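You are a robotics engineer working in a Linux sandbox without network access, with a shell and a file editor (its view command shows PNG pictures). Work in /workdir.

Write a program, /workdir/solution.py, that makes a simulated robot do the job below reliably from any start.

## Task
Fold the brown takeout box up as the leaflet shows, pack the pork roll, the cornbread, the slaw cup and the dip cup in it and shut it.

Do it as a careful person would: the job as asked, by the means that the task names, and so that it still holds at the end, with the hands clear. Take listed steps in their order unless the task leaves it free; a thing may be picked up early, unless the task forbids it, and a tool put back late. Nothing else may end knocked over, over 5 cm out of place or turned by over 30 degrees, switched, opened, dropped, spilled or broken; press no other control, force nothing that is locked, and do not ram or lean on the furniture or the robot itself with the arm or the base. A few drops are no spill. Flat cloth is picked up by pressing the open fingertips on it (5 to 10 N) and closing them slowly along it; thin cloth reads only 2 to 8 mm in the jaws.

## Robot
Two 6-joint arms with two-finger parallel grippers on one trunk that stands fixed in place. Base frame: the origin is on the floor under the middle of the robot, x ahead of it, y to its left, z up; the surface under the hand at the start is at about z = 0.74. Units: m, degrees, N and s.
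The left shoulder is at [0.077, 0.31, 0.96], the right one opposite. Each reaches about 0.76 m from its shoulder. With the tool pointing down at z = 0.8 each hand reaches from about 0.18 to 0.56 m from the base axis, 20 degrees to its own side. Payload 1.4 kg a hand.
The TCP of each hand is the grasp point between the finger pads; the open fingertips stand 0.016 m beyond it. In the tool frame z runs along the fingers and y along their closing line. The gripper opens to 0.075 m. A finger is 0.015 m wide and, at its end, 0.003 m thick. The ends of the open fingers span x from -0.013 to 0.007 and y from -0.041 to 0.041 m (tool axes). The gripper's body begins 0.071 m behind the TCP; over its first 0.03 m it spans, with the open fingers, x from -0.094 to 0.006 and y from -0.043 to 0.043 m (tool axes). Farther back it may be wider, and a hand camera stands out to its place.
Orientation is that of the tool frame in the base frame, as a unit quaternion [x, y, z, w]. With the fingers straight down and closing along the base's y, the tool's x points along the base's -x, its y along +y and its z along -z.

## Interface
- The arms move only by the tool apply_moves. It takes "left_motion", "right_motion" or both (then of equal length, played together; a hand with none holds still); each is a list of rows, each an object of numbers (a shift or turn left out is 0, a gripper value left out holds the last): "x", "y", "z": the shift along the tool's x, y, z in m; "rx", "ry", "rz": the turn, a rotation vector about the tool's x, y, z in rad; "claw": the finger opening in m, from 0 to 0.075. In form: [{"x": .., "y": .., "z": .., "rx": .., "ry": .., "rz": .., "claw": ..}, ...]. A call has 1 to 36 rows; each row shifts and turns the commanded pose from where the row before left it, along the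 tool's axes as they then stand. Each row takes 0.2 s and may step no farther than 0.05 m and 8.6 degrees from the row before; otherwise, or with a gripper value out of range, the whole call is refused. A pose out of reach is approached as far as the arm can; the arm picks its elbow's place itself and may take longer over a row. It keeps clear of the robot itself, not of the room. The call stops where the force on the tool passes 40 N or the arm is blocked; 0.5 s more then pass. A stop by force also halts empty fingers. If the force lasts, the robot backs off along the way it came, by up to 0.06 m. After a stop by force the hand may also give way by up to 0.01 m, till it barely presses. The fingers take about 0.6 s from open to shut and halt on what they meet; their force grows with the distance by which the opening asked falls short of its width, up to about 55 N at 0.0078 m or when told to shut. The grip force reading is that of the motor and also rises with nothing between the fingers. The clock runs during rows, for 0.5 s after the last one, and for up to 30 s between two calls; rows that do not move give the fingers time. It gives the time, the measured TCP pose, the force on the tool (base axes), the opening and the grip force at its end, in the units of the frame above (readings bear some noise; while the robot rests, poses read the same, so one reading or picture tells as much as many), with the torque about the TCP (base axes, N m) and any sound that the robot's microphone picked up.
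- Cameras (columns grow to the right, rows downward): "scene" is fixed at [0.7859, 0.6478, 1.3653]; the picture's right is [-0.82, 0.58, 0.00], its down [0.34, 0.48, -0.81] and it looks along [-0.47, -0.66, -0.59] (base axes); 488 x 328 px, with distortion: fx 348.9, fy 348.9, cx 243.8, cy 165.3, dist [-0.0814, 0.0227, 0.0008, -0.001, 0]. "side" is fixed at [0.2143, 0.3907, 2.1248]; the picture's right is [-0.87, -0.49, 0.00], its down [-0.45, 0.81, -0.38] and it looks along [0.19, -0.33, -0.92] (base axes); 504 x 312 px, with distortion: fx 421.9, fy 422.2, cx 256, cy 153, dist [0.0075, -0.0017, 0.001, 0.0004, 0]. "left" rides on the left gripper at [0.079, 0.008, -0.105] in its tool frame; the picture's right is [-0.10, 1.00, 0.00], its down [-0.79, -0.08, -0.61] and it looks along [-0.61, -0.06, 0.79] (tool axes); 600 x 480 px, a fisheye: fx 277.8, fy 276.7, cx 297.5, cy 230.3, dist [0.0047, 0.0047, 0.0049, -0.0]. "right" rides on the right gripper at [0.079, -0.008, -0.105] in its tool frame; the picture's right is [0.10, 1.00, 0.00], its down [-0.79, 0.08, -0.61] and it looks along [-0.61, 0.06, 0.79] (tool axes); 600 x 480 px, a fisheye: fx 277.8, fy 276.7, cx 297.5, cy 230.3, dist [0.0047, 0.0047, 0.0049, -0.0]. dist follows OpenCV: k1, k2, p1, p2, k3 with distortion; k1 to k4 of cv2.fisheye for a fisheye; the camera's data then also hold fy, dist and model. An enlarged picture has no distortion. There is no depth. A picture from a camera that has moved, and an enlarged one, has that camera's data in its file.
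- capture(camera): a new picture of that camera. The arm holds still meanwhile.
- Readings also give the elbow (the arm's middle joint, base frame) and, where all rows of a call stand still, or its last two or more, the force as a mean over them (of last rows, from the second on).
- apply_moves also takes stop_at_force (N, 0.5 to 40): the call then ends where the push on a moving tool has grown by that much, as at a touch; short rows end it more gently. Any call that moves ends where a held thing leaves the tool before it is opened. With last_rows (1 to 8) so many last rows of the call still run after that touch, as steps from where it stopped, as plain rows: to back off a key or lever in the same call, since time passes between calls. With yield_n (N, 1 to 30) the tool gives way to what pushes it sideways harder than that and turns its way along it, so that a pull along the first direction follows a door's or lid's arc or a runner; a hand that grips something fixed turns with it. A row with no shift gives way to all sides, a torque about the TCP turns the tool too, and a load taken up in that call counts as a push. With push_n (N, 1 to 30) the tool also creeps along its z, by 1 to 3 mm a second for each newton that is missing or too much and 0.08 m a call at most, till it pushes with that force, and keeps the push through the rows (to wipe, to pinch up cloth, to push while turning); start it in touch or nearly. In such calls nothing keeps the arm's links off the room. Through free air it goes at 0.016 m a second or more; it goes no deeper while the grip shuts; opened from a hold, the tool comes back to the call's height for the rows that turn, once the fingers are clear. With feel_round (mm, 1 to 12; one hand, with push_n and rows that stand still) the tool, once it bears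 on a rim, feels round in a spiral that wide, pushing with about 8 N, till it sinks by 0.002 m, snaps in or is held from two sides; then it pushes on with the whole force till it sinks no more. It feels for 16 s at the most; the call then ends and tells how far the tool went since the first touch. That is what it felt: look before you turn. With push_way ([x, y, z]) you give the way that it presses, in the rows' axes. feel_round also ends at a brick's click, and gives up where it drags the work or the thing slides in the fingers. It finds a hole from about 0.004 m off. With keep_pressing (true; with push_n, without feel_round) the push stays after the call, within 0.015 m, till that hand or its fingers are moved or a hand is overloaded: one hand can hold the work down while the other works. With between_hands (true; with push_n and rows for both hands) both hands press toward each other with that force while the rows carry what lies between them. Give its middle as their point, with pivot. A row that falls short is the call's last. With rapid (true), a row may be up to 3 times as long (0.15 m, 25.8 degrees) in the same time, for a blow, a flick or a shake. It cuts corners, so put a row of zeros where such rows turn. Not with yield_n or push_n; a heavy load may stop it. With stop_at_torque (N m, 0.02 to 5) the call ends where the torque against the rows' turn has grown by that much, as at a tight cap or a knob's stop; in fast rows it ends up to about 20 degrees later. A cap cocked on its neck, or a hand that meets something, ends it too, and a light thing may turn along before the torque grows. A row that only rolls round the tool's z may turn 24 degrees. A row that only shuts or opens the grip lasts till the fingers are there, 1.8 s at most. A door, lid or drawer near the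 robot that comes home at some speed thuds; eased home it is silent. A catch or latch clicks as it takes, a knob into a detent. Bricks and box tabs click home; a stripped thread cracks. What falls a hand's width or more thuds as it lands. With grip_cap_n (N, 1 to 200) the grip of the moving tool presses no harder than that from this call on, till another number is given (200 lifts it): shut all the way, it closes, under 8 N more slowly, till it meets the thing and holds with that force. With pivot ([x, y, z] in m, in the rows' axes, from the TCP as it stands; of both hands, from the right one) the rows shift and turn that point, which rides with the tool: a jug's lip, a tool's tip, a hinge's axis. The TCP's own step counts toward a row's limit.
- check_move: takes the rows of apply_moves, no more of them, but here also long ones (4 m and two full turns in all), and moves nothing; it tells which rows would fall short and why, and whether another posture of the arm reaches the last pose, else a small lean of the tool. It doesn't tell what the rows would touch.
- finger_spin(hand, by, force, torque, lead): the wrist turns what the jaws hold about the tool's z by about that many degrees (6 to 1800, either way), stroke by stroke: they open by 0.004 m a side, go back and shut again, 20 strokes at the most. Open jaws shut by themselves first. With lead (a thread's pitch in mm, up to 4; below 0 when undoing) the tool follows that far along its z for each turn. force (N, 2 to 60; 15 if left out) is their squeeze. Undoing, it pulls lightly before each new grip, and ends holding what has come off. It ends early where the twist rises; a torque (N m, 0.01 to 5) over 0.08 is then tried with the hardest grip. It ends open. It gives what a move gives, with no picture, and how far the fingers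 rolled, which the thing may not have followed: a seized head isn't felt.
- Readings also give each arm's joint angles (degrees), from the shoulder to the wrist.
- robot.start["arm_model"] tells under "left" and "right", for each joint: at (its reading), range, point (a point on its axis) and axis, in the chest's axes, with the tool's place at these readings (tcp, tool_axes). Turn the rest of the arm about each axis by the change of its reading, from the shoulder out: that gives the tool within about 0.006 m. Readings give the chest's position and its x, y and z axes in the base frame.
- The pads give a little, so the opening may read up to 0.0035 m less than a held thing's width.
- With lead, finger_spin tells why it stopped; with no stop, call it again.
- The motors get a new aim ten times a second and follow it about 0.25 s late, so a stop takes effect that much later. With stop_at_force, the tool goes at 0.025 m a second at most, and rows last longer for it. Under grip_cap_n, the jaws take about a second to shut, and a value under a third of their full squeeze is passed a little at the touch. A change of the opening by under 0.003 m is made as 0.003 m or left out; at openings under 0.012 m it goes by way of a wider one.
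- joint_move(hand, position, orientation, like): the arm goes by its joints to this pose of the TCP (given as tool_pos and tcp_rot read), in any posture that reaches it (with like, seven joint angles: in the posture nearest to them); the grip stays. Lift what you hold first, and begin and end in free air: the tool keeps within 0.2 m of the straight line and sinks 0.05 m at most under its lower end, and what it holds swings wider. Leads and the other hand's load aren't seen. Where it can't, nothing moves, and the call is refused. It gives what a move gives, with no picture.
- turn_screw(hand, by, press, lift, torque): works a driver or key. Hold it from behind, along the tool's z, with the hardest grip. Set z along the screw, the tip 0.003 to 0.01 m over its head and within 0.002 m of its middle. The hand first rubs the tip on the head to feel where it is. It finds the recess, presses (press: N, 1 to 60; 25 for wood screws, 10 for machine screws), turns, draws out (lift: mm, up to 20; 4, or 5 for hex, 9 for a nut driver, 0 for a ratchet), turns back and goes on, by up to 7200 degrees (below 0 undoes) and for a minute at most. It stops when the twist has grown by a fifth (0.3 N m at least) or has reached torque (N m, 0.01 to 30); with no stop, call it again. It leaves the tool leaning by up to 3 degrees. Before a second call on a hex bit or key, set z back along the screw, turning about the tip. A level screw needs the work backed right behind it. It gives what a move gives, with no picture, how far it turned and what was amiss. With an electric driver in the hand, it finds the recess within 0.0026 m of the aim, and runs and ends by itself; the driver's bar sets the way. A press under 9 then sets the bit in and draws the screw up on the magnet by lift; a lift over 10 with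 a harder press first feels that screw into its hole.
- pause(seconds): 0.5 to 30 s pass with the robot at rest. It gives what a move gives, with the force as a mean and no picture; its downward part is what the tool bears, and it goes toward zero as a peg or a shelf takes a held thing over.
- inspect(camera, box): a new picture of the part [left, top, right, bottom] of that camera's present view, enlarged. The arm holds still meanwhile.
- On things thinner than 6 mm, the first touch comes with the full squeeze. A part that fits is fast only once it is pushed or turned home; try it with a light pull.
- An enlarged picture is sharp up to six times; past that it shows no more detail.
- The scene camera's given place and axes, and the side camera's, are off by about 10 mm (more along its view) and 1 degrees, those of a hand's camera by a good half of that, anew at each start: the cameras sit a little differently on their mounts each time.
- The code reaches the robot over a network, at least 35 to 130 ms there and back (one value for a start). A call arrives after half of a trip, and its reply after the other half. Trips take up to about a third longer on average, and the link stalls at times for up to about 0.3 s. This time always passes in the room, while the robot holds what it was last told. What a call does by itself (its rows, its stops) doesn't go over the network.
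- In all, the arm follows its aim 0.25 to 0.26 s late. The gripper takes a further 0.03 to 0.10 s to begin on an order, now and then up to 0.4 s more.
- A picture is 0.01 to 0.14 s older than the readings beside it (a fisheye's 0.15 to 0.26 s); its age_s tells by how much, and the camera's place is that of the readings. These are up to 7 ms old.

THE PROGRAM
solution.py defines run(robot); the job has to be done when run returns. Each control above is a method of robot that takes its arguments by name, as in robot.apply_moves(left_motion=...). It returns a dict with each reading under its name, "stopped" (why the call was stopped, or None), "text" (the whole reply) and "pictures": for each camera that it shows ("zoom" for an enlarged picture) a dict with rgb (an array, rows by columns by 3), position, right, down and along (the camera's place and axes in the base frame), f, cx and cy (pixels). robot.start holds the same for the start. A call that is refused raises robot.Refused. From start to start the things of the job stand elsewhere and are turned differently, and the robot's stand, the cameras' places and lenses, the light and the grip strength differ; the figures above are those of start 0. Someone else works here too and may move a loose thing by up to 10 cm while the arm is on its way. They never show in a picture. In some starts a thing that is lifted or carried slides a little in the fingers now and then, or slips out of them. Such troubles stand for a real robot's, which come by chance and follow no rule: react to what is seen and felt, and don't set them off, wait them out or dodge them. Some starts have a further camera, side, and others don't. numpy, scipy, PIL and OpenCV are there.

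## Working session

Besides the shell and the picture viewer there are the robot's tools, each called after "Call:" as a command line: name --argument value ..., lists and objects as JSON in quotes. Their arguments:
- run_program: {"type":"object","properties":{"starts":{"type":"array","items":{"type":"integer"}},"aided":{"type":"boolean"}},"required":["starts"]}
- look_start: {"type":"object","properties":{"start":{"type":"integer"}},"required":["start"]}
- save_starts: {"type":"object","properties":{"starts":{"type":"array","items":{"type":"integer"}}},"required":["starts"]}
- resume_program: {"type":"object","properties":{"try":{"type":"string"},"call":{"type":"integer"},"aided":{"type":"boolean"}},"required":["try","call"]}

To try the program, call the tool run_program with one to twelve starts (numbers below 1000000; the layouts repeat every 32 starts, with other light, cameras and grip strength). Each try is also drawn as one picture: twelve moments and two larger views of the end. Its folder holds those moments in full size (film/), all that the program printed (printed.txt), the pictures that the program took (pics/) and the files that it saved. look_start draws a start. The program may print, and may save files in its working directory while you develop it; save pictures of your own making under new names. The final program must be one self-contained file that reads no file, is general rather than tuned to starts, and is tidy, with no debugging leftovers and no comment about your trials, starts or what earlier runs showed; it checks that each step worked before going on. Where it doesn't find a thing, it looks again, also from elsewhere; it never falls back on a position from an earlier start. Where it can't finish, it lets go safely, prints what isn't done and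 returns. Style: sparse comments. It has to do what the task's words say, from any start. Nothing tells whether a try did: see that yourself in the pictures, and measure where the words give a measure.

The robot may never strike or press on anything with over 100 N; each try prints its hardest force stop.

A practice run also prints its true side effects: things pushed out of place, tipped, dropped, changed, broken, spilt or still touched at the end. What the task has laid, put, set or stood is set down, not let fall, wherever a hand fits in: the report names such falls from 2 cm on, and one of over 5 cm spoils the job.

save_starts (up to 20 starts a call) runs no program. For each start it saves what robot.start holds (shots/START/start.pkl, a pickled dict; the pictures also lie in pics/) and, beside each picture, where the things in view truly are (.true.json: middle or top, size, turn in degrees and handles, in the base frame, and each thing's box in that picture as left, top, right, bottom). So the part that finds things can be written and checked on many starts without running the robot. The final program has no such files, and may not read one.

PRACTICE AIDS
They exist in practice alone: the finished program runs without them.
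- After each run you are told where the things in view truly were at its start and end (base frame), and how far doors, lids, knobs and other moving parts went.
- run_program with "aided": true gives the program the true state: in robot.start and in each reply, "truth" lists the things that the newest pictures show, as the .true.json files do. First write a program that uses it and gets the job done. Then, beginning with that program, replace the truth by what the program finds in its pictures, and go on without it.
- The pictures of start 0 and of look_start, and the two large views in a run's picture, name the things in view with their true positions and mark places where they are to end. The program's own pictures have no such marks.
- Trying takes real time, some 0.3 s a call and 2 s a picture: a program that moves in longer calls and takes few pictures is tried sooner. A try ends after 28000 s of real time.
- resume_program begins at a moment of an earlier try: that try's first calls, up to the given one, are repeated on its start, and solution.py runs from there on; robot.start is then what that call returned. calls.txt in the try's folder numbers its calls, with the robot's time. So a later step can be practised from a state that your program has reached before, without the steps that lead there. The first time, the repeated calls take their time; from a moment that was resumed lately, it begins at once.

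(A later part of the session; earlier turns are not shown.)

```bash
cd /workdir && cat src/h_job.py src/g_hands.py
```

```text
LID_STEPS = TUCKS + ('back',)
STAGES = WALLS + EARS, ('inner',), ('top',), ('pack',), LID_STEPS, ('shut',)
GOOD, TRIES, TROUBLES = 0.55, 6, 16


def alike(a, b):
    return (norm(a[..., :2] - b[:2]) < 0.035) & (np.abs(wrap(a[..., 2] - b[2])) < 10)


class Job(Hands):
    def __init__(self, robot):
        super().__init__(robot)
        self.tries, self.shunned = dict.fromkeys(STEPS, 0), {step: [] for step in STEPS}
        self.peak, self.least = dict.fromkeys(WALLS + EARS, 0), {step: rule.nip for step, rule in STEPS.items()}
        self.stages, self.troubles = [list(stage) for stage in STAGES], 0

    def done(self, step):
        angles = self.box.angles
        if step == 'pack':
            return not self.foods
        if step == 'shut':
            return angles['back'] > 80 and angles['back'] + angles['lid'] > 172
        if step == 'top':
            return self.locked and (self.clicks >= 2 or self.tries[step] >= 3)
        if step in self.peak:
            self.peak[step] = max(self.peak[step], angles[step]) * (angles[step] > 65)
        return self.peak.get(step, angles[HINGE.get(step, step)]) >= STEPS[step].enough - 1.5 * max(0, self.tries[step] - 1)

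    def flat(self, step, box):
        """Whether the step's panel lies too low for a finger to get under it."""
        return STEPS[step].nip > 0 and slope(box, step) < self.least[step]

    def left(self):
        return [step for k, stage in enumerate(self.stages) for step in stage if k or not self.done(step)]

    def merit(self, step, box, but=()):
        """How well the hands could do the step with the box there."""
        if step == 'pack':
            return 1.5 - site(step, box, box.pose[None], self.leaflet, self.table, [])[0][0]
        if step == 'shut':
            return plan_shut(self.arms, box, self.things(but, box)).merit
        nipping = 1
        if self.flat(step, box):
            nipping, box = plan_bite(self.arms, box, step, self.things(but, box)).merit + 0.15, box.bent({step: self.least[step] + 4})
        return nipping if nipping < 0.3 else min(nipping, max([plan.merit for plan in self.pair_plans(box, step, but)[0]], default=-1))

    def in_the_way(self, slabs, staying=()):
        """The foods that lie too near the slabs, the farthest from the robot first; those that are to stay get less room."""
        names = [name for name, food in self.foods.items() if slab_gap(*food.balls(), slabs) < (TIGHT if name in staying else ROOMY)]
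        return sorted(names, key=lambda name: -self.foods[name].c[0])

    def sweeps_over(self, step, box, goal):
        return claim(step, goal) + [slab for share in (0.2, 0.4, 0.6, 0.8) for slab in between(box, goal, share).shape() if norm(goal.c - box.c) > 0.01]

    def suits(self, step, least):
        """Whether the step can be done with the box where it is."""
        gap = site(step, self.box, self.box.pose[None], self.leaflet, self.table, [])[1][0]
        shunned = any(alike(self.box.pose, pose) for pose in self.shunned[step])
        return gap > 0 and not shunned and not self.in_the_way(claim(step, self.box), self.foods) and self.merit(step, self.box) > least

    def choose(self, steps, barred, staying):
        """Where the box should stand for the first step, and all the room that it will need till it is packed."""
        step, best = steps[0], (-np.inf, 0)
        poses, boxes, costs = itinerary(steps, self.box, self.leaflet, self.table, list(self.foods.values()))
        rooms = site(step, self.box, poses, self.leaflet, self.table, [self.foods[name] for name in staying])[2]
        cost = costs[0] + 3 * np.sum([alike(poses, pose) for pose in barred], 0) + 20 * (rooms < TIGHT).sum(0)
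        for count in range(14):
            k = np.argmin(cost)
            goal = self.box.moved(poses[k])
            best = max(best, (self.merit(step, goal, self.in_the_way(self.sweeps_over(step, self.box, goal), staying)), k))
            log('  try', step, poses[k] * [1000, 1000, 1], 'cost %.2f merit %.2f' % (cost[k], best[0]))  #D
            if best[0] > (GOOD + 0.05 if count < 7 else 0.35):
                break
            cost[alike(poses, poses[k])] += 2
        chosen = k = best[1] * (best[0] > 0.2)
        last, claimed = self.box, []
        for step, box, cost in list(zip(steps, boxes, costs))[:steps.index('pack') + 1 if 'pack' in steps else 1]:
            k = np.argmin(cost) if claimed and cost[k] > cost.min() + MOVE else k
            claimed.append(self.sweeps_over(step, box.moved(last.pose), box.moved(poses[k])))
            last = box.moved(poses[k])
        return self.box.moved(poses[chosen]), claimed

    def shelf(self, name, claimed, sift=None, but=()):
        """The merit of moving a food to free places within easy reach, and these: if possible, ones that the box won't need later either."""
        best, food = (-np.inf, []), self.foods[name]
        for count in sorted({len(claimed), len(claimed) // 2 + 1, 1}, reverse=True):
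            goals = shelves(food, self.box.shape() + sum(claimed[:count], []), self.things([name]), self.table, self.box.c if sift else food.c)
            goals = sift(goals) if sift else goals
            merit = plan_carry(self.arms, food, goals, self.box, self.things([name, *but])).merit
            log('  shelf', name, but, count, len(goals), '%.2f' % merit)  #D
            if merit > best[0] + 0.1:
                best = merit, goals
            if merit > GOOD:
                break
        return best

    def shelve(self, name, claimed, least, sift=None):
        """Moves a food out of the way, and first a neighbour that keeps the hand from it; tells whether that could be done."""
        (merit, goals), food = self.shelf(name, claimed, sift), self.foods[name]
        for other in [other for other, near in self.foods.items() if other != name and norm(near.c - food.c) < 0.2]:
            if merit < GOOD and self.shelf(name, claimed, sift, [other])[0] > merit + 0.15:
                ease, places = self.shelf(other, [claimed[0] + [(food.c, food.R, food.size / 2 + 0.14)]] + claimed[1:])
                if ease > max(0.2, merit):
                    self.carry(other, places)
                    merit, goals = self.shelf(name, claimed, sift)
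        if merit > least:
            self.carry(name, goals)
        return merit > least

    def move_box(self, goal):
        """Takes the box to the goal, or as far toward it as one hand can; tells whether a hand could."""
        things, turning = self.things(self.packed), abs(wrap(goal.yaw - self.box.yaw)) > 3
        for least, share in ((0.45, 1), (0.45, 0.6), (0.3, 1), (0.3, 0.6), (0.2, 0.35)):
            stop = between(self.box, goal, share)
            merit, arm, how = plan_haul(self.arms, [between(self.box, stop, k / 4) for k in range(5)], handles(self.box), things)
            log(' haul %.2f' % merit, arm and arm.name, share, self.box.pose * [1000, 1000, 1], goal.pose * [1000, 1000, 1])  #D
            if merit > least:
                self.haul(how)
                self.look(spread=0.03)
                return True
            if not self.locked and norm(stop.c - self.box.c) > 0.01 and not (turning and share == 1):
                stop.set(*(stop.c + capped((stop.c - self.box.c) * 0.35, 0.045))[:2], self.box.yaw)
                merit, arm, how = plan_drag(self.arms, self.box, stop, self.table, things)
                log(' drag %.2f' % merit, arm and arm.name)  #D
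                if merit > least:
                    self.drag(arm, *how, stop)
                    self.look(spread=0.04)
                    return True
        return False

    def arrange(self, step):
        """Clears foods away and moves the box till the step can be done."""
        barred, staying = list(self.shunned[step]), set()
        for least in (GOOD, GOOD, GOOD, 0.45, 0.45, 0.35, 0.35, 0.3, 0.25):
            if self.suits(step, least):
                return
            goal, claimed = self.choose(self.left(), barred, staying)
            there = norm(goal.c - self.box.c) < 0.012 and abs(wrap(goal.yaw - self.box.yaw)) < 3
            hindering = (name for name in self.in_the_way(claimed[0], staying) if name in self.in_the_way(claimed[0], staying))
            stuck = next((name for name in hindering if name in staying or not self.shelve(name, claimed, least - 0.45)), None)
            if stuck:
                staying.add(stuck)
            elif there:
                return
            if stuck or not self.move_box(goal):
                barred.append(goal.pose)

    def places(self, name):
        """Where the food goes in the box: the pork roll along the back, the rest in a row before it."""
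        taken = {other: x for other, (x, *_) in self.packed.items()}
        if name == 'pork roll':
            spots = [(0, 0.053)]
        elif name == 'dip cup':
            spots = [((taken['cornbread'] + taken['slaw cup']) / 2, -0.026)]
        else:
            spots = [(x, -0.026) for x in (-0.057, 0.057) if x * taken.get('cornbread', 0) <= 0]
        return [Food(name, *self.box.w(x, y, 0)[:2], self.box.yaw, TABLE + CARD) for x, y in spots]

    def bring_near(self, name):
        """Moves a food that is hard to pack from where it lies to a better place."""
        def ease(food):
            return plan_carry(self.arms, food, self.places(name), self.box, self.things([name])).merit

        def easiest(goals):
            eases = [ease(goal) for goal in goals]
            return [goal for goal, value in zip(goals, eases) if value > max(now + 0.15, max(eases) - 0.1)]

        now = ease(self.foods[name])
        log('  ease', name, '%.2f' % now)  #D
        if now < GOOD:
            self.shelve(name, [[]], now - 0.1, easiest)

    def pack(self):
        for name in [name for name in Food.KINDS if name in self.foods]:
            self.bring_near(name)
            arm = self.carry(name, self.places(name))
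            self.find_packed(name, [arm])

    def find_packed(self, name, hands=None):
        """Looks for the food in the box; tells whether it is there."""
        near = self.foods[name].c if hands else self.box.c
        found = self.spot(name, self.shots(self.box.w(PANELS['base'][3]), hands), near, 0.1, TABLE + CARD)
        if found and (np.abs(self.box.b(found.c)[:2]) < 0.075).all():
            self.packed[name] = *self.box.b(found.c)[:2], found.yaw - self.box.yaw
            del self.foods[name]
            log('   packed', name, vec(*self.packed[name]) * [1000, 1000, 1])  #D
        elif hands:
            raise Failed(f'the {name} is not to be seen in the box')
        return name in self.packed

    def do(self, step):
        self.arrange(step)
        if step in BACK_EARS and 'inner' in self.left() and (self.tries[step] >= 3 or self.merit(step, self.box) < 0.2):
            print(f'There is no room for the {step} yet; it is turned in once the front stands.')
            self.stages[0].remove(step)
            return self.stages[2].append(step)
        self.tries[step] += 1
        if self.flat(step, self.box):
            self.lift(step, self.least[step])
        self.least[step] = min(14, self.least[step] + 5)
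        {'top': self.lock_front, 'pack': self.pack, 'back': self.lift_lid, 'shut': self.shut}.get(step, lambda: self.fold(step))()

    def free_hands(self):
        """Takes the load off both hands and draws them back from whatever they touch."""
        arms = sorted(self.arms, key=lambda a: -a.pos[2])
        for arm in arms:
            arm.bias, arm.burden = np.zeros(6), ZERO
            arm.resync()
        for arm in arms:
            if arm.pos[2] < TABLE + 0.06 or room(arm, arm.q, self.box, self.things(), (), arm.width) < 0.025:
                try:
                    withdraw(arm, None if arm.width < 0.0015 else min(WIDE, arm.width + 0.02) if self.packed else WIDE, 4)
                except Failed:
                    continue

    def recover(self, step):
        """Finds out how the box and the foods stand after some trouble."""
        self.free_hands()
        if step in CHAIN:
            self.see_front(0.04)
        else:
            self.look(lineage(step)[::-1] if step in EARS else {'shut': ['back', 'lid'], 'pack': []}.get(step, [step]), 0.04)
        shots = self.foods and self.shots(np.concatenate([food.c + hor(vec(0, 90, 180, 270)) * 0.1 for food in self.foods.values()]))
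        for name, food in list(self.foods.items()):
            found = self.spot(name, shots, food.c, 0.015)
            if found:
                self.foods[name] = found if norm(found.c - food.c) > 0.008 else food
            elif not (self.locked and self.find_packed(name)):
                self.find_foods([name], food.c, 0.16)

    def attempt(self, step):
        self.focus = vec(0, 0.2 if step in LID_STEPS else 0, 0.02)
        if self.tries[step] >= 2:
            self.shunned[step].append(self.box.pose)
        action = self.do
        while self.troubles < TROUBLES and (self.tries[step] < TRIES or action != self.do):
            try:
                return action(step)
            except (Failed, self.robot.Refused, ValueError) as reason:
                print(f'Trouble at the step "{step}": {reason}')
                isinstance(reason, Failed) or log(traceback.format_exc())  #D
                self.troubles += 1
                action = self.recover
        raise Failed(f'the step "{step}" does not succeed')

    def work(self):
        while self.stages:
            step = next((step for step in self.stages[0] if not self.done(step)), None)
            if step:
                checkpoint(self, step)  #D
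                self.attempt(step)
            else:
                del self.stages[0]


def run(robot):
    job = Job(robot)
    try:
        job.survey()
        job.work()
    except (Failed, robot.Refused) as reason:
        print(f'Stopped: {reason}. Not done: {", ".join(job.left())}.')
        job.free_hands()


class Pin:
    """Shut fingers that hold the card down and meet the other hand's push."""

    def __init__(self, arm, tip, R, load):
        arm.path([Point(tip - UP * 0.002, R, rows=2), Point(tip, R, -UP * 4), Point(tip, R, -UP * load)], step=0.02)
        log('   pin', arm.name, (arm.pos - tip) * 1000)  #D
        arm.check(0.015)
        self.arm, self.load, self.anchor, self.counter = arm, load, arm.pos, ZERO

    @property
    def slid(self):
        return (self.arm.pos - self.anchor) * [1, 1, 0]

    def against(self, way):
        self.counter = capped(self.counter - self.slid * 40, 1.5)
        return [Point(*self.arm.goal, capped(self.counter - point.force * [1, 1, 0], 0.45 * self.load) - UP * self.load) for point in way]

    def lift(self):
        tip, R = self.arm.goal[0] + self.slid, self.arm.goal[1]
        self.arm.path([Point(tip, R, -UP * 3), Point(tip + UP * 0.008, R), Point(tip - R[:, 2] * 0.04, R)], step=0.02)


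def braced(arm, pin, way, **options):
    """Moves one hand while the other meets its push; tells how far the held card has slid."""
    play({arm: way} | ({pin.arm: pin.against(way)} if pin else {}), step=0.02, **options)
< truncated lines 293-449 >
... - tip) @ self.box.R * 1000, arm.clicks, tstr(CHAIN))  #D
            if arm.width < 0.0115:
                break
        return 0.005 < arm.width < 0.015

    def lock_front(self):
        """Rolls the inner wall over and draws its tabs down into their slots with a grip that is light enough to slide on the front wall."""
        for wall in [wall for wall in WALLS if self.box.angles[wall] < 87]:
            self.straighten(wall)
        checkpoint(self, 'top')  #D
        arm, pin, option = self.pair('top')
        last, R = option.sweep.touches[-1], option.R
        tip = self.stroke(arm, pin, R, option.sweep.touches)[-1].tip + Saddle(self.box, last.along, 0.0085, 0.042, 0.0015, 0, 1, 0).tips(R) - last.tips(R)
        for squeeze in 14, 10, 7, 12, 17, 5, 9:
            if not self.clamp(arm, pin, tip, R, squeeze):
                break
            tip = np.r_[arm.pos[:2], tip[2]]
            if self.clicks < 2:
                arm.path([Point(tip, R, -UP * 22 * arm.bearable(tip, R, -UP * 22), rows=7)] * 2)
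                log('   push %.2f' % arm.bearable(tip, R, -UP * 22), arm.width * 1000, arm.squeeze, (arm.pos - tip) @ self.box.R * 1000, arm.clicks, tstr())  #D
                arm.path([Point(arm.pos, R, -UP * 2, rows=3)])
            if self.clicks >= 2:
                break
            arm.path([Point(arm.pos, R, claw=0.015, rows=3), Point(tip, R, rows=2)], grip_cap_n=200)
            log('   eased', arm.width * 1000, (arm.pos - tip) @ self.box.R * 1000, tstr(CHAIN))  #D
        self.box.angles.update(LOCKED)
        arm.path([Point(arm.pos, R, claw=0.045 if self.clicks >= 2 else WIDE, rows=5), Point(tip + UP * 0.06, R)], grip_cap_n=200)
        self.part(arm, pin)
        if self.clicks >= 2:
            self.look()
        else:
            self.see_front()

    def see_front(self, spread=0.0):
        """Looks at the front wall and its inner wall, whose two creases can't be told apart."""
        angles = self.box.angles
        angles.update(top=0, inner=angles['top'] + angles['inner'])
        self.look(['front', 'inner'], spread)
        bend = angles['inner']
        angles.update(LOCKED if angles['front'] > 82 and bend > 140 else {'top': bend / 2, 'inner': bend / 2} if angles['front'] > 30 else {})
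        for arm in self.arms:
            arm.clicks *= self.locked

    def land(self, arm, bite, roll, share):
        high = bite.point(roll, WIDE, 0.02 + bite.length * sind(bite.box.angles[bite.name]))
        self.clear_for(arm, bite.moments())
        self.travel(arm, *high[:2], WIDE)
        self.glance(arm)
        arm.path([bite.point(roll, WIDE, 0.007)])
        arm.settle(2)
        arm.path([bite.point(roll, WIDE, -0.001, rows=2), bite.point(roll, WIDE, 0, 2.5, 0, share, rows=2), bite.point(roll, WIDE, 0, 9, 0, share, rows=2)])
        arm.check()

    def let_go(self, arm, bite, roll):
        bite.foot = bite.foot + 0.7 * bite.slip(arm, roll)
        way = bite.point(roll, arm.width, 0, 8), bite.point(roll, WIDE, 0, 5, claw=WIDE, rows=3), bite.point(roll * 0.7, WIDE, 0.008), bite.point(0, WIDE, 0.07)
        arm.path(way, grip_cap_n=200)

    def nip(self, arm, bite, load):
        """Takes the panel between its edge and the crease and rolls it up. The hand bears inward to spare the inner finger's hold."""
        angle = bite.box.angles[bite.name]
        roll, share, reach = min(2, angle / 8 * (angle > 7) - 2), 0.2 * (angle < 7), bite.length * cosd(angle)
        self.land(arm, bite, roll, 2 * share)
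        st('press', bite, arm)  #D
        arm.path([bite.point(roll, reach + bite.behind - 0.001, 0, 12, 1, share, claw=reach + 0.002, rows=5)], grip_cap_n=5)
        st('close', bite, arm)  #D
        bite.foot = bite.foot + 0.7 * bite.slip(arm, roll)
        down = min(load, NIP * arm.bearable(*bite.point(bite.top / 3, arm.width, 0, NIP, 0.3 * NIP)[:3]))
        inward, edge = 0.3 * down, 0.62 * down + 5
        arm.path([bite.point(roll, arm.width, 0, down, inward, share, rows=2), bite.point(roll, arm.width, 0, down, inward, share, claw=reach - 0.002, rows=2)],
                 grip_cap_n=edge - inward / 2)
        st('load', bite, arm)  #D
        for k, roll in enumerate(np.linspace(5, bite.top, 7)):
            width, cap = arm.width, max(3, edge - roll / 30 - (inward * cosd(roll) + down * sind(roll)) / 2)
            try:
                arm.path([bite.point(roll, width - roll / 40000, 0, down, inward, 0, 0.2, claw=reach - 0.0055 + 0.0035 * (k % 2), rows=2 + (k == 0))], grip_cap_n=cap)
            except Failed:
                break
            st('r%d' % roll, bite, arm)  #D
            if arm.width < width - 0.005:
                break
        self.let_go(arm, bite, roll)

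    def lift(self, name, least):
        """Nips a flat panel till it stands high enough for a finger to get under it."""
        arms = self.arms
        for _ in range(4):
            merit, arm, bite = plan_bite(arms, self.box, name, self.things()) if slope(self.box, name) < least else NO_PLAN
            if merit < 0.1:
                break
            log(' nip %.2f' % merit, name, arm.name, 'top', bite.top, bite.stance[:, 2], bite.stance[:, 0])  #D
            self.nip(arm, bite, max(17, NIP - 3 * arm.overloads))
            self.box.angles[name], arms = max(self.box.angles[name], 8), [arm]
            self.look([name], hands=arms)
        arms[0].overloads = 0
        if slope(self.box, name) < STEPS[name].nip - 1:
            raise Failed(f'the {name} panel stays flat')

    def lift_lid(self):
        """Raises the lid by a wing, so that it stays off the table."""
        arm, pin, option = self.pair('back')
        way = [Point(*pose_of(touch, option.R), touch.box.hinge('lid')[1] @ vec(0.5, 0, 1), rows=2) for touch in option.sweep.touches]
        arm.go(way[0].tip)
        arm.grip(0, 8)
        log('   wing', arm.width * 1000, arm.squeeze)  #D
        for point in way[1:]:
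            braced(arm, pin, [point])
            say(arm, option.sweep.touches[0], point.tip, pin.slid)  #D
        self.robot.pause(seconds=5)
        log('   held', tstr())  #D
        braced(arm, pin, [Point(*point[:2]) for point in way[-2:1:-1] or way[:1]])
        withdraw(arm, 0.03, 3)
        self.box.angles.update(back=18, lid=1)
        self.part(arm, pin)
        self.look(['back'])

    def shut(self):
        merit, arm, how = plan_shut(self.arms, self.box, self.things())
        if merit < 0.15:
            raise Failed('the hands can\'t get at the lid together')
        (press, tuck, stop), other = how, arm.other
        log(' shut %.2f' % merit, arm.name, press.R[:, 2] @ self.box.R, (tuck.sweep.touches[0].turn @ tuck.R)[:, 2] @ self.box.R, stop.R[:, 2] @ self.box.R)  #D
        self.make_way(other, press.balls)
        self.enter(press)
        self.stroke(arm, None, press.R, press.sweep.touches)
        self.box.angles.update(back=90, lid=67)
        self.enter(tuck)
        first, caged, *touches = tuck.sweep.touches
        other.go(*pose_of(caged, tuck.R))
        other.settle(1)
        arm.path([Point(arm.pos + first.away * 0.015, press.R), Point(arm.pos + first.away * 0.02 - press.R[:, 2] * 0.03, press.R)])
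        log('   caged', tstr())  #D
        self.box.angles.update(back=86, lid=71)
        foot = stop.sweep.touches[0]
        tip = foot.tips(stop.R) - foot.away * 0.001
        self.travel(arm, stop.entry, stop.R)
        for point, times in (tip + foot.away * 0.011 + UP * 0.004, 2), (tip + UP * 0.003, 1):
            arm.go(point)
            arm.settle(times)
        pin, drift = Pin(arm, tip, stop.R, 8), ZERO
        for touch in touches:
            tip, R = pose_of(touch, tuck.R)
            for _ in range(4):
                slid = braced(other, pin, [Point(tip + drift, R, touch.force, claw=touch.width, rows=2)])
                say(other, touch, tip, slid)  #D
                error = tip - other.pos
                drift = np.clip(drift + 0.7 * error, -0.025, 0.025)
                if error @ touch.inward < 0.002 and abs(error @ touch.away) < 0.003:
                    break
        self.robot.pause(seconds=5)
        other.path([Point(other.pos + UP * z, R, rows=2) for z in (0.004, 0.012, 0.03, 0.06)])
        self.box.angles.update(back=89, lid=92, flap=86)
        self.part(other, pin)
        self.watch()
        self.robot.pause(seconds=8)
        self.look(['back', 'lid'])

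    def drag(self, arm, spot, stance, goal):
        """Slides the flat card with the open fingers pressed on it. It slips under them, and so stops short of the goal."""
        R = self.box.R @ stance
        tip, end = (box.w(spot) + UP * lowest(R) for box in (self.box, goal))
        self.clear_for(arm, [(point, R, -UP * DRAG) for point in (tip, (tip + end) / 2, end)])
        self.travel(arm, tip + UP * 0.05, R, WIDE)
        self.glance(arm)
        arm.go(tip + UP * 0.006)
        arm.settle(2)
        arm.path([Point(tip - UP * 0.002, R, rows=2), Point(tip, R, -UP * DRAG, rows=2)])
        arm.check(0.015)
        start, pull = arm.pos, unit(end - tip) * DRAG * 0.4
        arm.path([Point(tip, R, pull - UP * DRAG), Point(end, R, pull - UP * DRAG)], step=0.015)
        arm.path([Point(end, R, pull - UP * DRAG + capped((end - arm.pos) * [150, 150, 0], 2), rows=2)])
        log('   left', (end - arm.pos) * 1000, tstr())  #D
        self.box.set(*(self.box.c + (arm.pos - start) * 0.72)[:2], self.box.yaw)
        tip = np.r_[arm.pos[:2], tip[2]]
        arm.path([Point(tip, R, -UP * DRAG, rows=2), Point(tip, R, -UP * 2), Point(tip + UP * 0.01, R), Point(tip + UP * 0.05, R)], step=0.02)

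    def haul(self, option):
        """Takes an upright panel through the option's states, and the box with it."""
        arm, touches = option.arm, option.sweep.touches
        self.clear_for(arm, [(touch.P - touch.turn @ option.R[:, 2] * back, touch.turn @ option.R, ZERO) for touch in touches for back in (0, 0.06)])
        self.enter(option)
        arm.go(touches[0].P)
        arm.grip(0, 20)
        log('   wall', touches[0].name, arm.width * 1000, arm.squeeze, tstr())  #D
        if arm.width < 0.018:
            arm.path([Point(touch.P, touch.turn @ option.R, -UP * 0.5) for touch in touches[1:]], step=0.02, turn=5)
            arm.settle()
            self.box.set(*(touches[-1].box.c + arm.pos - touches[-1].P)[:2], touches[-1].box.yaw)
            log('   left', (arm.pos - touches[-1].P) * 1000, tstr())  #D
        arm.path([Point(*arm.goal, claw=0.027, rows=3)], grip_cap_n=200)
        arm.bias, arm.goal = np.zeros(6), (arm.pos, arm.goal[1])
        withdraw(arm)

    def hover(self, name, goals):
        """Brings the open hand over the food as its camera shows it; tells how to carry it from there."""
        for _ in range(4):
            food = self.foods[name]
            merit, arm, how = plan_carry(self.arms, food, goals, self.box, self.things([name]))
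            if not arm:
                break
            tip, R, goal, turn = how
            log(' carry %.2f' % merit, name, arm.name, tip * 1000, R[:, 2], goal.pose * [1000, 1000, 1], '%.0f' % turn)  #D
            self.clear_for(arm, [(at.w(tip) + UP * z, at.R @ R, ZERO) for at in stations(food, goal, turn)[::2] for z in (0, HIGH)])
            self.travel(arm, food.w(tip) + UP * 0.065, food.R @ R, food.wide)
            arm.go(food.w(tip) + UP * 0.045)
            arm.settle(2)
            low = arm.camera(arm.q)[0][2] < TABLE + food.size[2] + 0.08
            found = self.spot(name, self.shots(food.c + hor(vec(0, 90, 180, 270)) * 0.1, [arm]) if low else [self.shot(arm.name)], food.c, 0.03)
            if not found:
                self.find_foods([name], food.c, 0.14)
                continue
            period = food.turns()[1]
            change = 0 if food.round else (found.yaw - food.yaw + period / 2) % period - period / 2
            self.foods[name] = Food(name, *found.c[:2], food.yaw + change)
            log('   seen', (found.c - food.c) * 1000, '%.1f' % change)  #D
            if norm(found.c - food.c) < 0.008 and abs(change) < 8:
                return arm, tip, R, goal, turn - change
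        raise Failed(f'the hands can\'t get at the {name}')

    def take(self, arm, food, tip, R):
        """Lowers the open fingers round the food and shuts them till they sit snugly."""
        squeeze, snug, weight = HOLDS[food.name]
        arm.go(food.w(tip) + UP * 0.03, food.R @ R)
        arm.go(food.w(tip), step=0.015)
        arm.settle(2)
        arm.check()
        for k in range(3):
            arm.path([Point(food.w(tip) + UP * 0.002 * k, food.R @ R, claw=0, rows=4)], grip_cap_n=squeeze + 0.6 * k)
            log('   shut', arm.width * 1000, arm.squeeze, (arm.pos - food.w(tip)) * 1000, fstr(food.name))  #D
            if arm.width < snug:
                break
        arm.burden = UP * weight

    def set_down(self, arm, food, tip, R):
        """Lowers the held food onto that place and leaves it there."""
        end = food.w(tip)
        arm.go(end + UP * 0.006, food.R @ R, step=0.02)
        arm.settle(1)
        arm.go(end - UP * 0.003, step=0.005)
        log('   down', arm.width * 1000, (arm.pos - end) * 1000, fstr(food.name))  #D
        arm.burden = ZERO
        arm.path([Point(end, food.R @ R, claw=min(food.wide, max(food.loose, arm.width + 0.009)), rows=4)], grip_cap_n=200)
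        arm.go(end + UP * HIGH, step=0.02)

    def carry(self, name, goals):
        """Takes the food to one of the goals; tells where it was set down."""
        arm, tip, R, goal, turn = self.hover(name, goals)
        food = self.foods[name]
        stops, goal = stations(food, goal, turn), Food(name, *goal.c[:2], food.yaw + turn, goal.floor)
        way = [Point(at.w(tip) + UP * z, at.R @ R) for at, z in zip(stops, heights(arm, stops, tip, R, self.box, self.things([name])))]
        self.take(arm, food, tip, R)
        width = arm.width
        try:
            for leg, step in ([Point(food.w(tip) + UP * LOW, food.R @ R)], 0.006), (way, 0.03):
                if not max(0.6 * food.size[1], width - 0.005) < arm.width < food.size[1] + 0.012:
                    raise Failed(f'the {name} is not firmly in the hand')
                arm.path(leg, slips=0, step=step)
                log('   leg', arm.width * 1000, arm.squeeze, (arm.pos - arm.goal[0]) * 1000, fstr(name))  #D
            arm.settle(2)
            if arm.width < width - 0.008:
                raise Failed(f'the {name} has slipped from the hand')
        except Failed:
            arm.take_stock()
            if arm.width > 0.6 * food.size[1]:
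                arm.path(way[np.argmin([apart(arm.goal, point) for point in way])::-1])
                self.set_down(arm, food, tip, R)
            self.foods[name] = stops[np.argmin([apart(arm.goal, point) for point in way])]
            raise
        if goal.floor > TABLE:
            self.glance(arm)
        self.set_down(arm, goal, tip, R)
        self.foods[name] = goal
        return arm
```

```bash
cd /workdir && sed -n 24,190p src/g_hands.py
```

```text
def braced(arm, pin, way, **options):
    """Moves one hand while the other meets its push; tells how far the held card has slid."""
    play({arm: way} | ({pin.arm: pin.against(way)} if pin else {}), step=0.02, **options)
    if pin and norm(pin.slid) > 0.025:
        raise Failed('the card has slid away')
    return pin.slid if pin else ZERO


def pose_of(touch, R):
    return touch.tips(touch.turn @ R), touch.turn @ R


def withdraw(arm, claw=None, rows=0):
    tip, R = arm.goal
    arm.path([Point(tip, R, claw=claw, rows=rows)] * bool(rows) + [Point(tip - R[:, 2] * 0.05, R)], grip_cap_n=200)


# For each food: the squeeze, the opening under which the fingers sit snugly, and its weight.
HOLDS = {'pork roll': (4.5, 0.046, 2), 'cornbread': (4, 0.046, 0.6), 'slaw cup': (6, 0.055, 0.8), 'dip cup': (6, 0.05, 0.5)}


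class Hands(Cell):
    """The things that the hands can do."""

    @property
    def locked(self):
        return self.box.angles['top'] == LOCKED['top']

    @property
    def clicks(self):
        return sum(arm.clicks for arm in self.arms)

    def pair_plans(self, box, name, but=()):
        sweeps, spots, load = pair_job(box, name)
        spots = [spot for spot in spots if self.table.inside(spot) > 0.02]
        arms = self.arms[::-1] if name in ('near',) + CHAIN + FRONT_EARS else self.arms
        things = [(middle, R, half - 0.005 * (name == 'back')) for middle, R, half in self.things(but, box)]
        return plan_pair(arms, sweeps, spots, load, things), load

    def enter(self, option, way=None):
        """Brings the hand to just before its first touch."""
        arm, first = option.arm, option.sweep.touches[0]
        tip, R = pose_of(first, option.R)
        self.follow(arm, self.way_to(arm, option.entry, R, first.width) if way is None else way, first.width)
        self.glance(arm)
        arm.go(tip + first.away * 0.012)
        arm.settle()
        arm.check()

    def pair(self, name):
        """Holds the card down with one hand and brings the other to the panel."""
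        plans, load = self.pair_plans(self.box, name)
        for merit, option, spot, grip in [plan for plan in plans[:6] if plan.merit > 0.15]:
            arm, first = option.arm, option.sweep.touches[0]
            q = arm.other.joints(spot, grip)
            pinning = cloud(arm.other, q, [q, loaded(arm.other.name, q, -UP * load)])
            try:
                self.make_way(arm, pinning)
                ways = self.way_to(arm.other, spot - grip[:, 2] * 0.04, grip), self.way_to(arm, option.entry, first.turn @ option.R, first.width, pinning)
            except Failed:
                log('   no way')  #D
                continue
            log(' pair %.2f' % merit, name, arm.name, 'z', option.R[:, 2] @ self.box.R, 'x', option.R[:, 0] @ self.box.R, 'pin', self.box.b(spot)[:2] * 1000, grip[:, 2] @ self.box.R)  #D
            self.follow(arm.other, ways[0])
            self.glance(arm.other)
            arm.other.go(spot + UP * 0.006)
            arm.other.settle(2)
            arm.other.check()
            pin = Pin(arm.other, spot, grip, load)
            self.enter(option, ways[1])
            return arm, pin, option
        raise Failed(f'the hands can\'t get at the {name} panel together')

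    def part(self, arm, pin):
        self.watch([arm])
        pin.lift()

    def stroke(self, arm, pin, R, touches):
        """Follows the touches, and pushes harder where the panel lags; tells the poses that it went through."""
        poses, first = [pose_of(touch, R) for touch in touches], touches[0]
        slid = drift = found = ZERO
        if first.thrust:
            tip, axes = poses[0]
            down = -UP * 1.5 * (tip[2] - lowest(axes) < TABLE + 0.003)
            slid = braced(arm, pin, [Point(tip - first.away * 0.004, axes, down, rows=3), Point(tip, axes, down - first.away * first.thrust, rows=3)])
            found = first.away * np.clip((arm.pos - slid - tip) @ first.away, -0.006, 0.008)
            say(arm, first, tip + slid, slid)  #D
        extra = 0.0
        for (tip, axes), touch, before in zip(poses[1:], touches[1:], touches):
            extra *= max(0, touch.away @ before.away) ** 2
            for _ in range(4 if touch is touches[-1] else touch.rounds):
                drift, force = touch.trim(drift), touch.force - touch.away * extra
                point = Point(tip + slid + found + drift, axes, force * arm.bearable(tip, axes, force, LAG + 0.008 - norm(drift)), claw=touch.width, rows=2)
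                slid = braced(arm, pin, [point], grip_cap_n=30)
                say(arm, touch, tip + slid + found, slid)  #D
                error = tip + slid + found - arm.pos
                lag = -error @ touch.away
                drift, extra = np.clip(drift + 0.7 * error, -0.025, 0.025), np.clip(extra + 200 * lag, 0, 6)
                if touch.stuck(error):
                    raise Failed(f'the {touch.name} panel is stuck')
                if lag < -0.012 and touch.thrust > 4:
                    raise Failed(f'the fingers have slipped over the edge of the {touch.name} panel')
                if -0.008 < lag < 0.0025:
                    break
        return [Point(tip + slid + found, axes) for tip, axes in poses]

    def crease(self, arm, pin, touch, R):
        """Bears on a folded wall till it has sunk far enough to stay upright afterwards."""
        hinge, M = self.box.bent({touch.name: 0}).hinge(touch.name)

        def polar():
            out, along, up = (arm.pos - hinge) @ M
            return 0.044 - np.hypot(out, up), np.degrees(np.arctan2(up, out)), along

        along, sunk, pull, first = polar()[2], 0.0, 0.0, None
        for step in range(11):
            short, _, now = polar()
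            pull += 80 * short
            axes = M @ ry(-137 - sunk)
            force = axes[:, 2] * norm(touch.force) * np.clip(0.044 / (0.044 - short), 1, 1.35) * min(1, 0.35 * (step + 1))
            force = force * arm.bearable(arm.pos, R, force) + axes[:, 0] * np.clip(pull + 200 * short, -4, 5)
            braced(arm, pin, [Point(arm.pos + M[:, 1] * (along - now), R, force, rows=3)])
            first = first or polar()[1]
            sunk = max(0, polar()[1] - first)
            log('   crease short %.1f a %.1f sunk %.1f' % (polar()[0] * 1000, polar()[1], sunk), force @ axes, tstr(touch.name))  #D
            if sunk > 19:
                break

    def fold(self, name):
        arm, pin, option = self.pair(name)
        touches = [touch for touch in option.sweep.touches if norm(touch.force) < 8]
        way = self.stroke(arm, pin, option.R, touches)
        if len(touches) < len(option.sweep.touches):
            self.crease(arm, pin, option.sweep.touches[-1], option.R)
        else:
            self.robot.pause(seconds=2)
        log('   held', tstr())  #D
        turned, hinge = outcome(name, self.box), HINGE.get(name, name)
        braced(arm, pin, [point for point, touch in zip(way, touches) if touch.box.angles[hinge] > turned[hinge] - 28][::-1])
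        self.box.angles.update(turned)
        tip, R = arm.goal
        braced(arm, pin, [Point(tip - R[:, 2] * 0.05, R)])
        self.part(arm, pin)
        self.look(list(turned))

    def straighten(self, wall):
        """Stands a wall right up, so that its ear lies low enough for the inner wall to pass over it."""
        boxes = [self.box.bent({wall: a}) for a in (self.box.angles[wall], 90, 95)]
        merit, _, option = plan_haul(self.arms, boxes, [name for name in WALLS + EARS if wall in lineage(name)], self.things())
        log(' straighten %.2f' % merit, wall)  #D
        if merit > 0.2:
            self.haul(option)
            self.box.angles[wall] = 87
            self.look([wall])

    def clamp(self, arm, pin, tip, R, squeeze):
        """Shuts the fingers on the front wall and its inner wall, no harder than it takes; tells whether these now lie together."""
        for cap in squeeze, squeeze + 6, 32, 50:
            braced(arm, pin, [Point(tip, R, claw=0, rows=8)], grip_cap_n=cap)
            log('   clamp', cap, arm.width * 1000, arm.squeeze, (arm.pos - tip) @ self.box.R * 1000, arm.clicks, tstr(CHAIN))  #D
            if arm.width < 0.0115:
                break
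        return 0.005 < arm.width < 0.015

    def lock_front(self):
        """Rolls the inner wall over and draws its tabs down into their slots with a grip that is light enough to slide on the front wall."""
```

```bash
cd /workdir && cat src/d_arm.py; (python3 mock.py 7 > /tmp/m7.txt 2>&1 &) ; (python3 mock.py 10 > /tmp/m10.txt 2>&1 &)
```

```text
# Joint offsets, the shoulder's shift and turn, the camera's shift and turn, the fingertip's shift, and the joints' sag.
CAL_SIGMA = np.r_[1, 1.5, 2, 4, 3, 3, [0.012] * 3, [0.008] * 3, 0.008, 0.008, 0.012, [0.02] * 3, 0.002, 0.001, 0.002, 1.5, 1.5, 3, 3]
LAG = 0.085
FRICTION = vec(0.28, 0.62, 0.46, 0.35, 0.35, 0.43)
SHORTFALL = re.compile(r'(left|right) hand out of reach.*?\(row (\d+):.*?short by ([\d.]+) m')
SOUNDS = re.compile(r'heard: (.*)')


class Arm:
    """Poses are the fingertip's place and the tool's axes: raw as read, cmd as commanded, goal as truly wanted."""

    def __init__(self, robot, name):
        self.robot, self.name, self.other = robot, name, None
        self.cal, self.bias, self.going = np.zeros(len(CAL_SIGMA)), np.zeros(6), np.zeros(6)
        self.shift = self.burden = ZERO
        self.read(robot.start)
        self.cmd = self.goal = self.raw
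        self.claw, self.adrift, self.moving, self.watched, self.clicks, self.overloads = WIDE, False, False, None, 0, 0
        p, R = told_pose(robot.start['pictures'][name])
        self.mount = self.raw[1].T @ (p - self.raw[0]), self.raw[1].T @ R

    def read(self, reply):
        if self.name + '_tool_pos' in reply:
            R = Rot.from_quat(reply[self.name + '_tcp_rot']).as_matrix()
            self.raw = np.array(reply[self.name + '_tool_pos']) + R @ TIP, R
            self.width, self.squeeze = reply[self.name + '_gripper_width'], reply[self.name + '_finger_force']
            self.reply = reply

    def offsets(self, q, cal):
        """How far the joints truly stand from their readings."""
        pts, R = links(self.name, q)
        mass, out = pts[4] - R @ vec(0.04, 0, 0.13), hor(q[..., 0])
        levers = [((mass - p) * way).sum(-1) for p, way in zip(pts, (out, out, out, np.cross(UP, out)))]
        return cal[:6] + np.stack([0 * levers[0], *levers, 0 * levers[0]], -1) * np.r_[0, cal[21:25], 0] / 0.3

    def mounted(self, points, cal):
        s = shoulder(self.name)
        return (points - s) @ expm(cal[9:12]).T + s + cal[6:9] + self.shift

    def pose(self, q, cal=None):
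        cal = self.cal if cal is None else cal
        p, R = fk(self.name, q + self.offsets(q, cal))
        return self.mounted(p + R @ cal[18:21], cal), expm(cal[9:12]) @ R

    def body(self, q, width=0.0, shape=body):
        centres, radii = shape(self.name, q + self.offsets(q, self.cal), width)
        return np.float32(self.mounted(centres, self.cal)), radii

    def solve(self, tip, R):
        """Joint readings that put the fingertip there, and the degrees left to the nearest limit."""
        cal, B, s = self.cal, expm(self.cal[9:12]), shoulder(self.name)
        q, reach = ik(self.name, (tip - cal[6:9] - self.shift - s) @ B + s - B.T @ R @ cal[18:21], B.T @ R)
        q = q - self.offsets(q - cal[:6], cal)
        return q, np.minimum(slack(q), reach * 600)

    def joints(self, tip, R):
        return self.solve(tip, R)[0]

    def lens(self, cal):
        p, R = self.mount
        return p + R @ cal[12:15] - cal[18:21], R @ expm(cal[15:18])

    def camera(self, q, cal=None):
        cal = self.cal if cal is None else cal
        (p, R), (eye, axes) = self.pose(q, cal), self.lens(cal)
        return p + R @ eye, R @ axes

    def tip_pixel(self, picture, y, cal, back=0.0):
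        eye, axes = self.lens(cal)
        return project(picture, (vec(0.0055, y, -back) - eye) @ axes)

    @property
    def q(self):
        return ik(self.name, *self.raw)[0]

    @property
    def pos(self):
        return self.pose(self.q)[0]

    def target(self, tip, R, force=ZERO, torque=ZERO, going=0):
        """What to command so that the soft joints get there and push with this force."""
        q = self.joints(tip, R)
        twist = jacobian(self.name, q).T @ np.r_[force + self.burden, torque]
        return fk(self.name, q + self.bias + going * FRICTION + np.degrees(twist / GAINS))

    def bearable(self, tip, R, force, lag=LAG):
        """The share of this force under which the tool still counts as following."""
        return min(1.0, lag / max(norm(self.target(tip, R, force)[0] - self.target(tip, R)[0]), 1e-6))

    def targets(self, way):
        q, found = self.joints(*self.goal), []
        for point in way:
            q, before = self.joints(point.tip, point.R), q
            self.going = np.clip(self.going + wrap(q - before) / 0.25, -1, 1)
            found.append(self.target(*point[:4], self.going))
        self.goal = way[-1][:2]
        return [self.cmd] + found

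    def path(self, way, **options):
        play({self: way}, **options)

    def go(self, tip, R=None, **options):
        self.path([Point(tip, self.goal[1] if R is None else R)], **options)

    def grip(self, claw, cap):
        self.path([Point(*self.goal, claw=claw, rows=2)], grip_cap_n=cap)

    def check(self, within=0.013):
        if norm(self.pos - self.goal[0]) > within:
            log('   off by', (self.pos - self.goal[0]) * 1000, self.bias, self.going)  #D
            raise Failed(f'something is in the way of the {self.name} hand')

    def settle(self, times=3):
        for k in range(times):
            p, R = self.pose(self.q)
            SETTLE.write(f'{TAP.n} {self.name} {k} {np.round((p - self.goal[0]) * 1000, 1)} {np.round(wrap(self.joints(*self.goal) - self.q), 2).tolist()} {np.round(self.going, 1)} {np.round(self.bias, 2).tolist()}\n')  #D
            if norm(self.goal[0] - p) < 0.0015 + 0.0006 * k and norm(logm(self.goal[1] @ R.T)) < 0.015 + 0.005 * k:
                break
            error = wrap(self.joints(*self.goal) - self.q)
            back = (error * self.going < 0) & (np.abs(error) > 0.1)
            self.bias = np.clip(self.bias + 0.9 * error * ~back, -2, 2)
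            self.going = np.where(back, np.sign(error), self.going)
            self.go(*self.goal)

    def calm(self):
        """Waits till both arms are at rest, since their cameras' pictures come late."""
        for _ in range(4):
            if self.moving or self.other.moving:
                reply = self.robot.pause(seconds=0.5)
                for arm in self, self.other:
                    before = arm.raw
                    arm.read(reply)
                    arm.moving = apart(before, arm.raw) > 0.003

    def take_stock(self):
        self.goal = self.pose(self.q)

    def resync(self):
        """Makes the commanded pose known again after a call that ended early."""
        p, R = self.cmd = self.raw
        try:
            self.read(self.robot.joint_move(hand=self.name, position=list(p - R @ TIP), orientation=list(Rot.from_matrix(R).as_quat()),
                                            like=list(self.reply[self.name + '_joint angles'])))
            self.adrift = False
        except self.robot.Refused:
            pass
        self.take_stock()


Point = namedtuple('Point', 'tip R force torque claw rows', defaults=(ZERO, ZERO, None, 1))


def blend(a, b, share):
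    return a[0] + (b[0] - a[0]) * share, a[1] @ expm(logm(a[1].T @ b[1]) * share)


def row(a, b):
    return np.r_[a[1].T @ (b[0] - a[0] - (b[1] - a[1]) @ TIP), logm(a[1].T @ b[1])]


def apart(a, b):
    return norm(row(a, b) * [1, 1, 1, 0.12, 0.12, 0.12])


def send(poses, claws, options):
    """Commands the poses row by row; tells why that was stopped, if it was, and which hands fell short."""
    arms = list(poses)
    for first in range(0, len(claws[arms[0]]), 36):
        rows = range(first, min(first + 36, len(claws[arms[0]])))
        motions = {arm.name + '_motion': [dict(zip(('x', 'y', 'z', 'rx', 'ry', 'rz'), row(*poses[arm][i:i + 2]).tolist()), **claws[arm][i]) for i in rows]
                   for arm in arms}
        reply = arms[0].robot.apply_moves(**motions, **options)
        short = {name: (first + int(number), float(by)) for name, number, by in SHORTFALL.findall(reply['text'])}
        last = min([number for number, _ in short.values()] + [rows.stop])
        arms[0].clicks += ''.join(SOUNDS.findall(reply['text'])[:1]).count('click')
        for arm in arms[0], arms[0].other:
            arm.read(reply)
            if reply['stopped']:
                arm.cmd, arm.adrift = arm.raw, True
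        for arm in arms:
            a, b = poses[arm][last - 1:last + 1]
            arm.moving, arm.watched = True, None
            if reply['stopped']:
                arm.overloads += 'passed its limit' in reply['stopped']
            elif arm.name in short:
                arm.cmd, arm.adrift = blend(a, b, max(0, 1 - short[arm.name][1] / (norm(b[0] - a[0]) + 1e-6))), True
            else:
                arm.cmd = b
        if reply['stopped'] or short:
            return reply['stopped'] or '', short
    return '', {}


def play(ways, step=0.03, turn=7.5, slips=3, **options):
    """Takes one or both hands through their points at the same moments. It goes on so many times after card has slipped from the fingers,
    or after the second hand has fallen short."""
    arms = list(ways)
    targets = {arm: arm.targets(ways[arm]) for arm in arms}
    poses, claws = {arm: [arm.cmd] for arm in arms}, {arm: [] for arm in arms}
    for k in range(len(ways[arms[0]])):
        legs = [row(*targets[arm][k:k + 2]) for arm in arms]
        count = int(max(max(norm(leg[:3]) / step + 1, np.degrees(norm(leg[3:])) / turn + 1, ways[arm][k].rows) for leg, arm in zip(legs, arms)))
        for arm in arms:
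            claw = ways[arm][k].claw
            arm.claw = arm.claw if claw is None else float(np.clip(claw, 0, WIDE))
            poses[arm] += [blend(*targets[arm][k:k + 2], (i + 1) / count) for i in range(count)]
            claws[arm] += [{} if claw is None else {'claw': arm.claw}] + [{}] * (count - 1)
    stopped, short = send(poses, claws, options)
    if slips and ('left the tool' in stopped or not stopped and short and arms[0].name not in short):
        k = np.argmin([apart(arms[0].pose(arms[0].q), point) for point in ways[arms[0]]])
        play({arm: way[k:] for arm, way in ways.items() if arm.name not in short}, step, turn, slips - 1, **options)
    elif stopped or apart(arms[0].cmd, poses[arms[0]][-1]) > 0.025:
        raise Failed(f'the {arms[0].name} arm was held up ({stopped or "out of reach"})')


def calibrate(arms, box, views, tips, pictures):
    """Fits each arm's errors, and the blank's pose, to the cameras' places over the blank and to the fingertips' pixels."""
    start, count = box.pose, len(CAL_SIGMA)

    def residuals(x):
        box.set(*(start + x[:3] * [0.02, 0.02, 3]))
        out = [x]
        for i, arm in enumerate(arms):
            cal, tip = x[3 + i * count:3 + (i + 1) * count] * CAL_SIGMA, -arm.mount[0] @ arm.mount[1]
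            q, eyes, axes = (np.array(part) for part in zip(*views[arm]))
            p, R = arm.camera(q, cal)
            out += [(p + R @ tip - box.w(eyes + axes @ tip)).ravel() / 0.0008, logm(R @ np.swapaxes(box.R @ axes, 1, 2)).ravel() / 0.004]
            out += [(arm.tip_pixel(pictures[arm.name], y, cal) - uv) / 0.3 for y, *uv in tips[arm]]
        return np.concatenate(out)

    x = least_squares(residuals, np.zeros(3 + count * len(arms)), max_nfev=6).x
    x = least_squares(residuals, x, loss='soft_l1', f_scale=2, max_nfev=10).x
    for i, arm in enumerate(arms):
        arm.cal = x[3 + i * count:3 + (i + 1) * count] * CAL_SIGMA
    return np.median(np.abs(residuals(x)[len(x):]))
```

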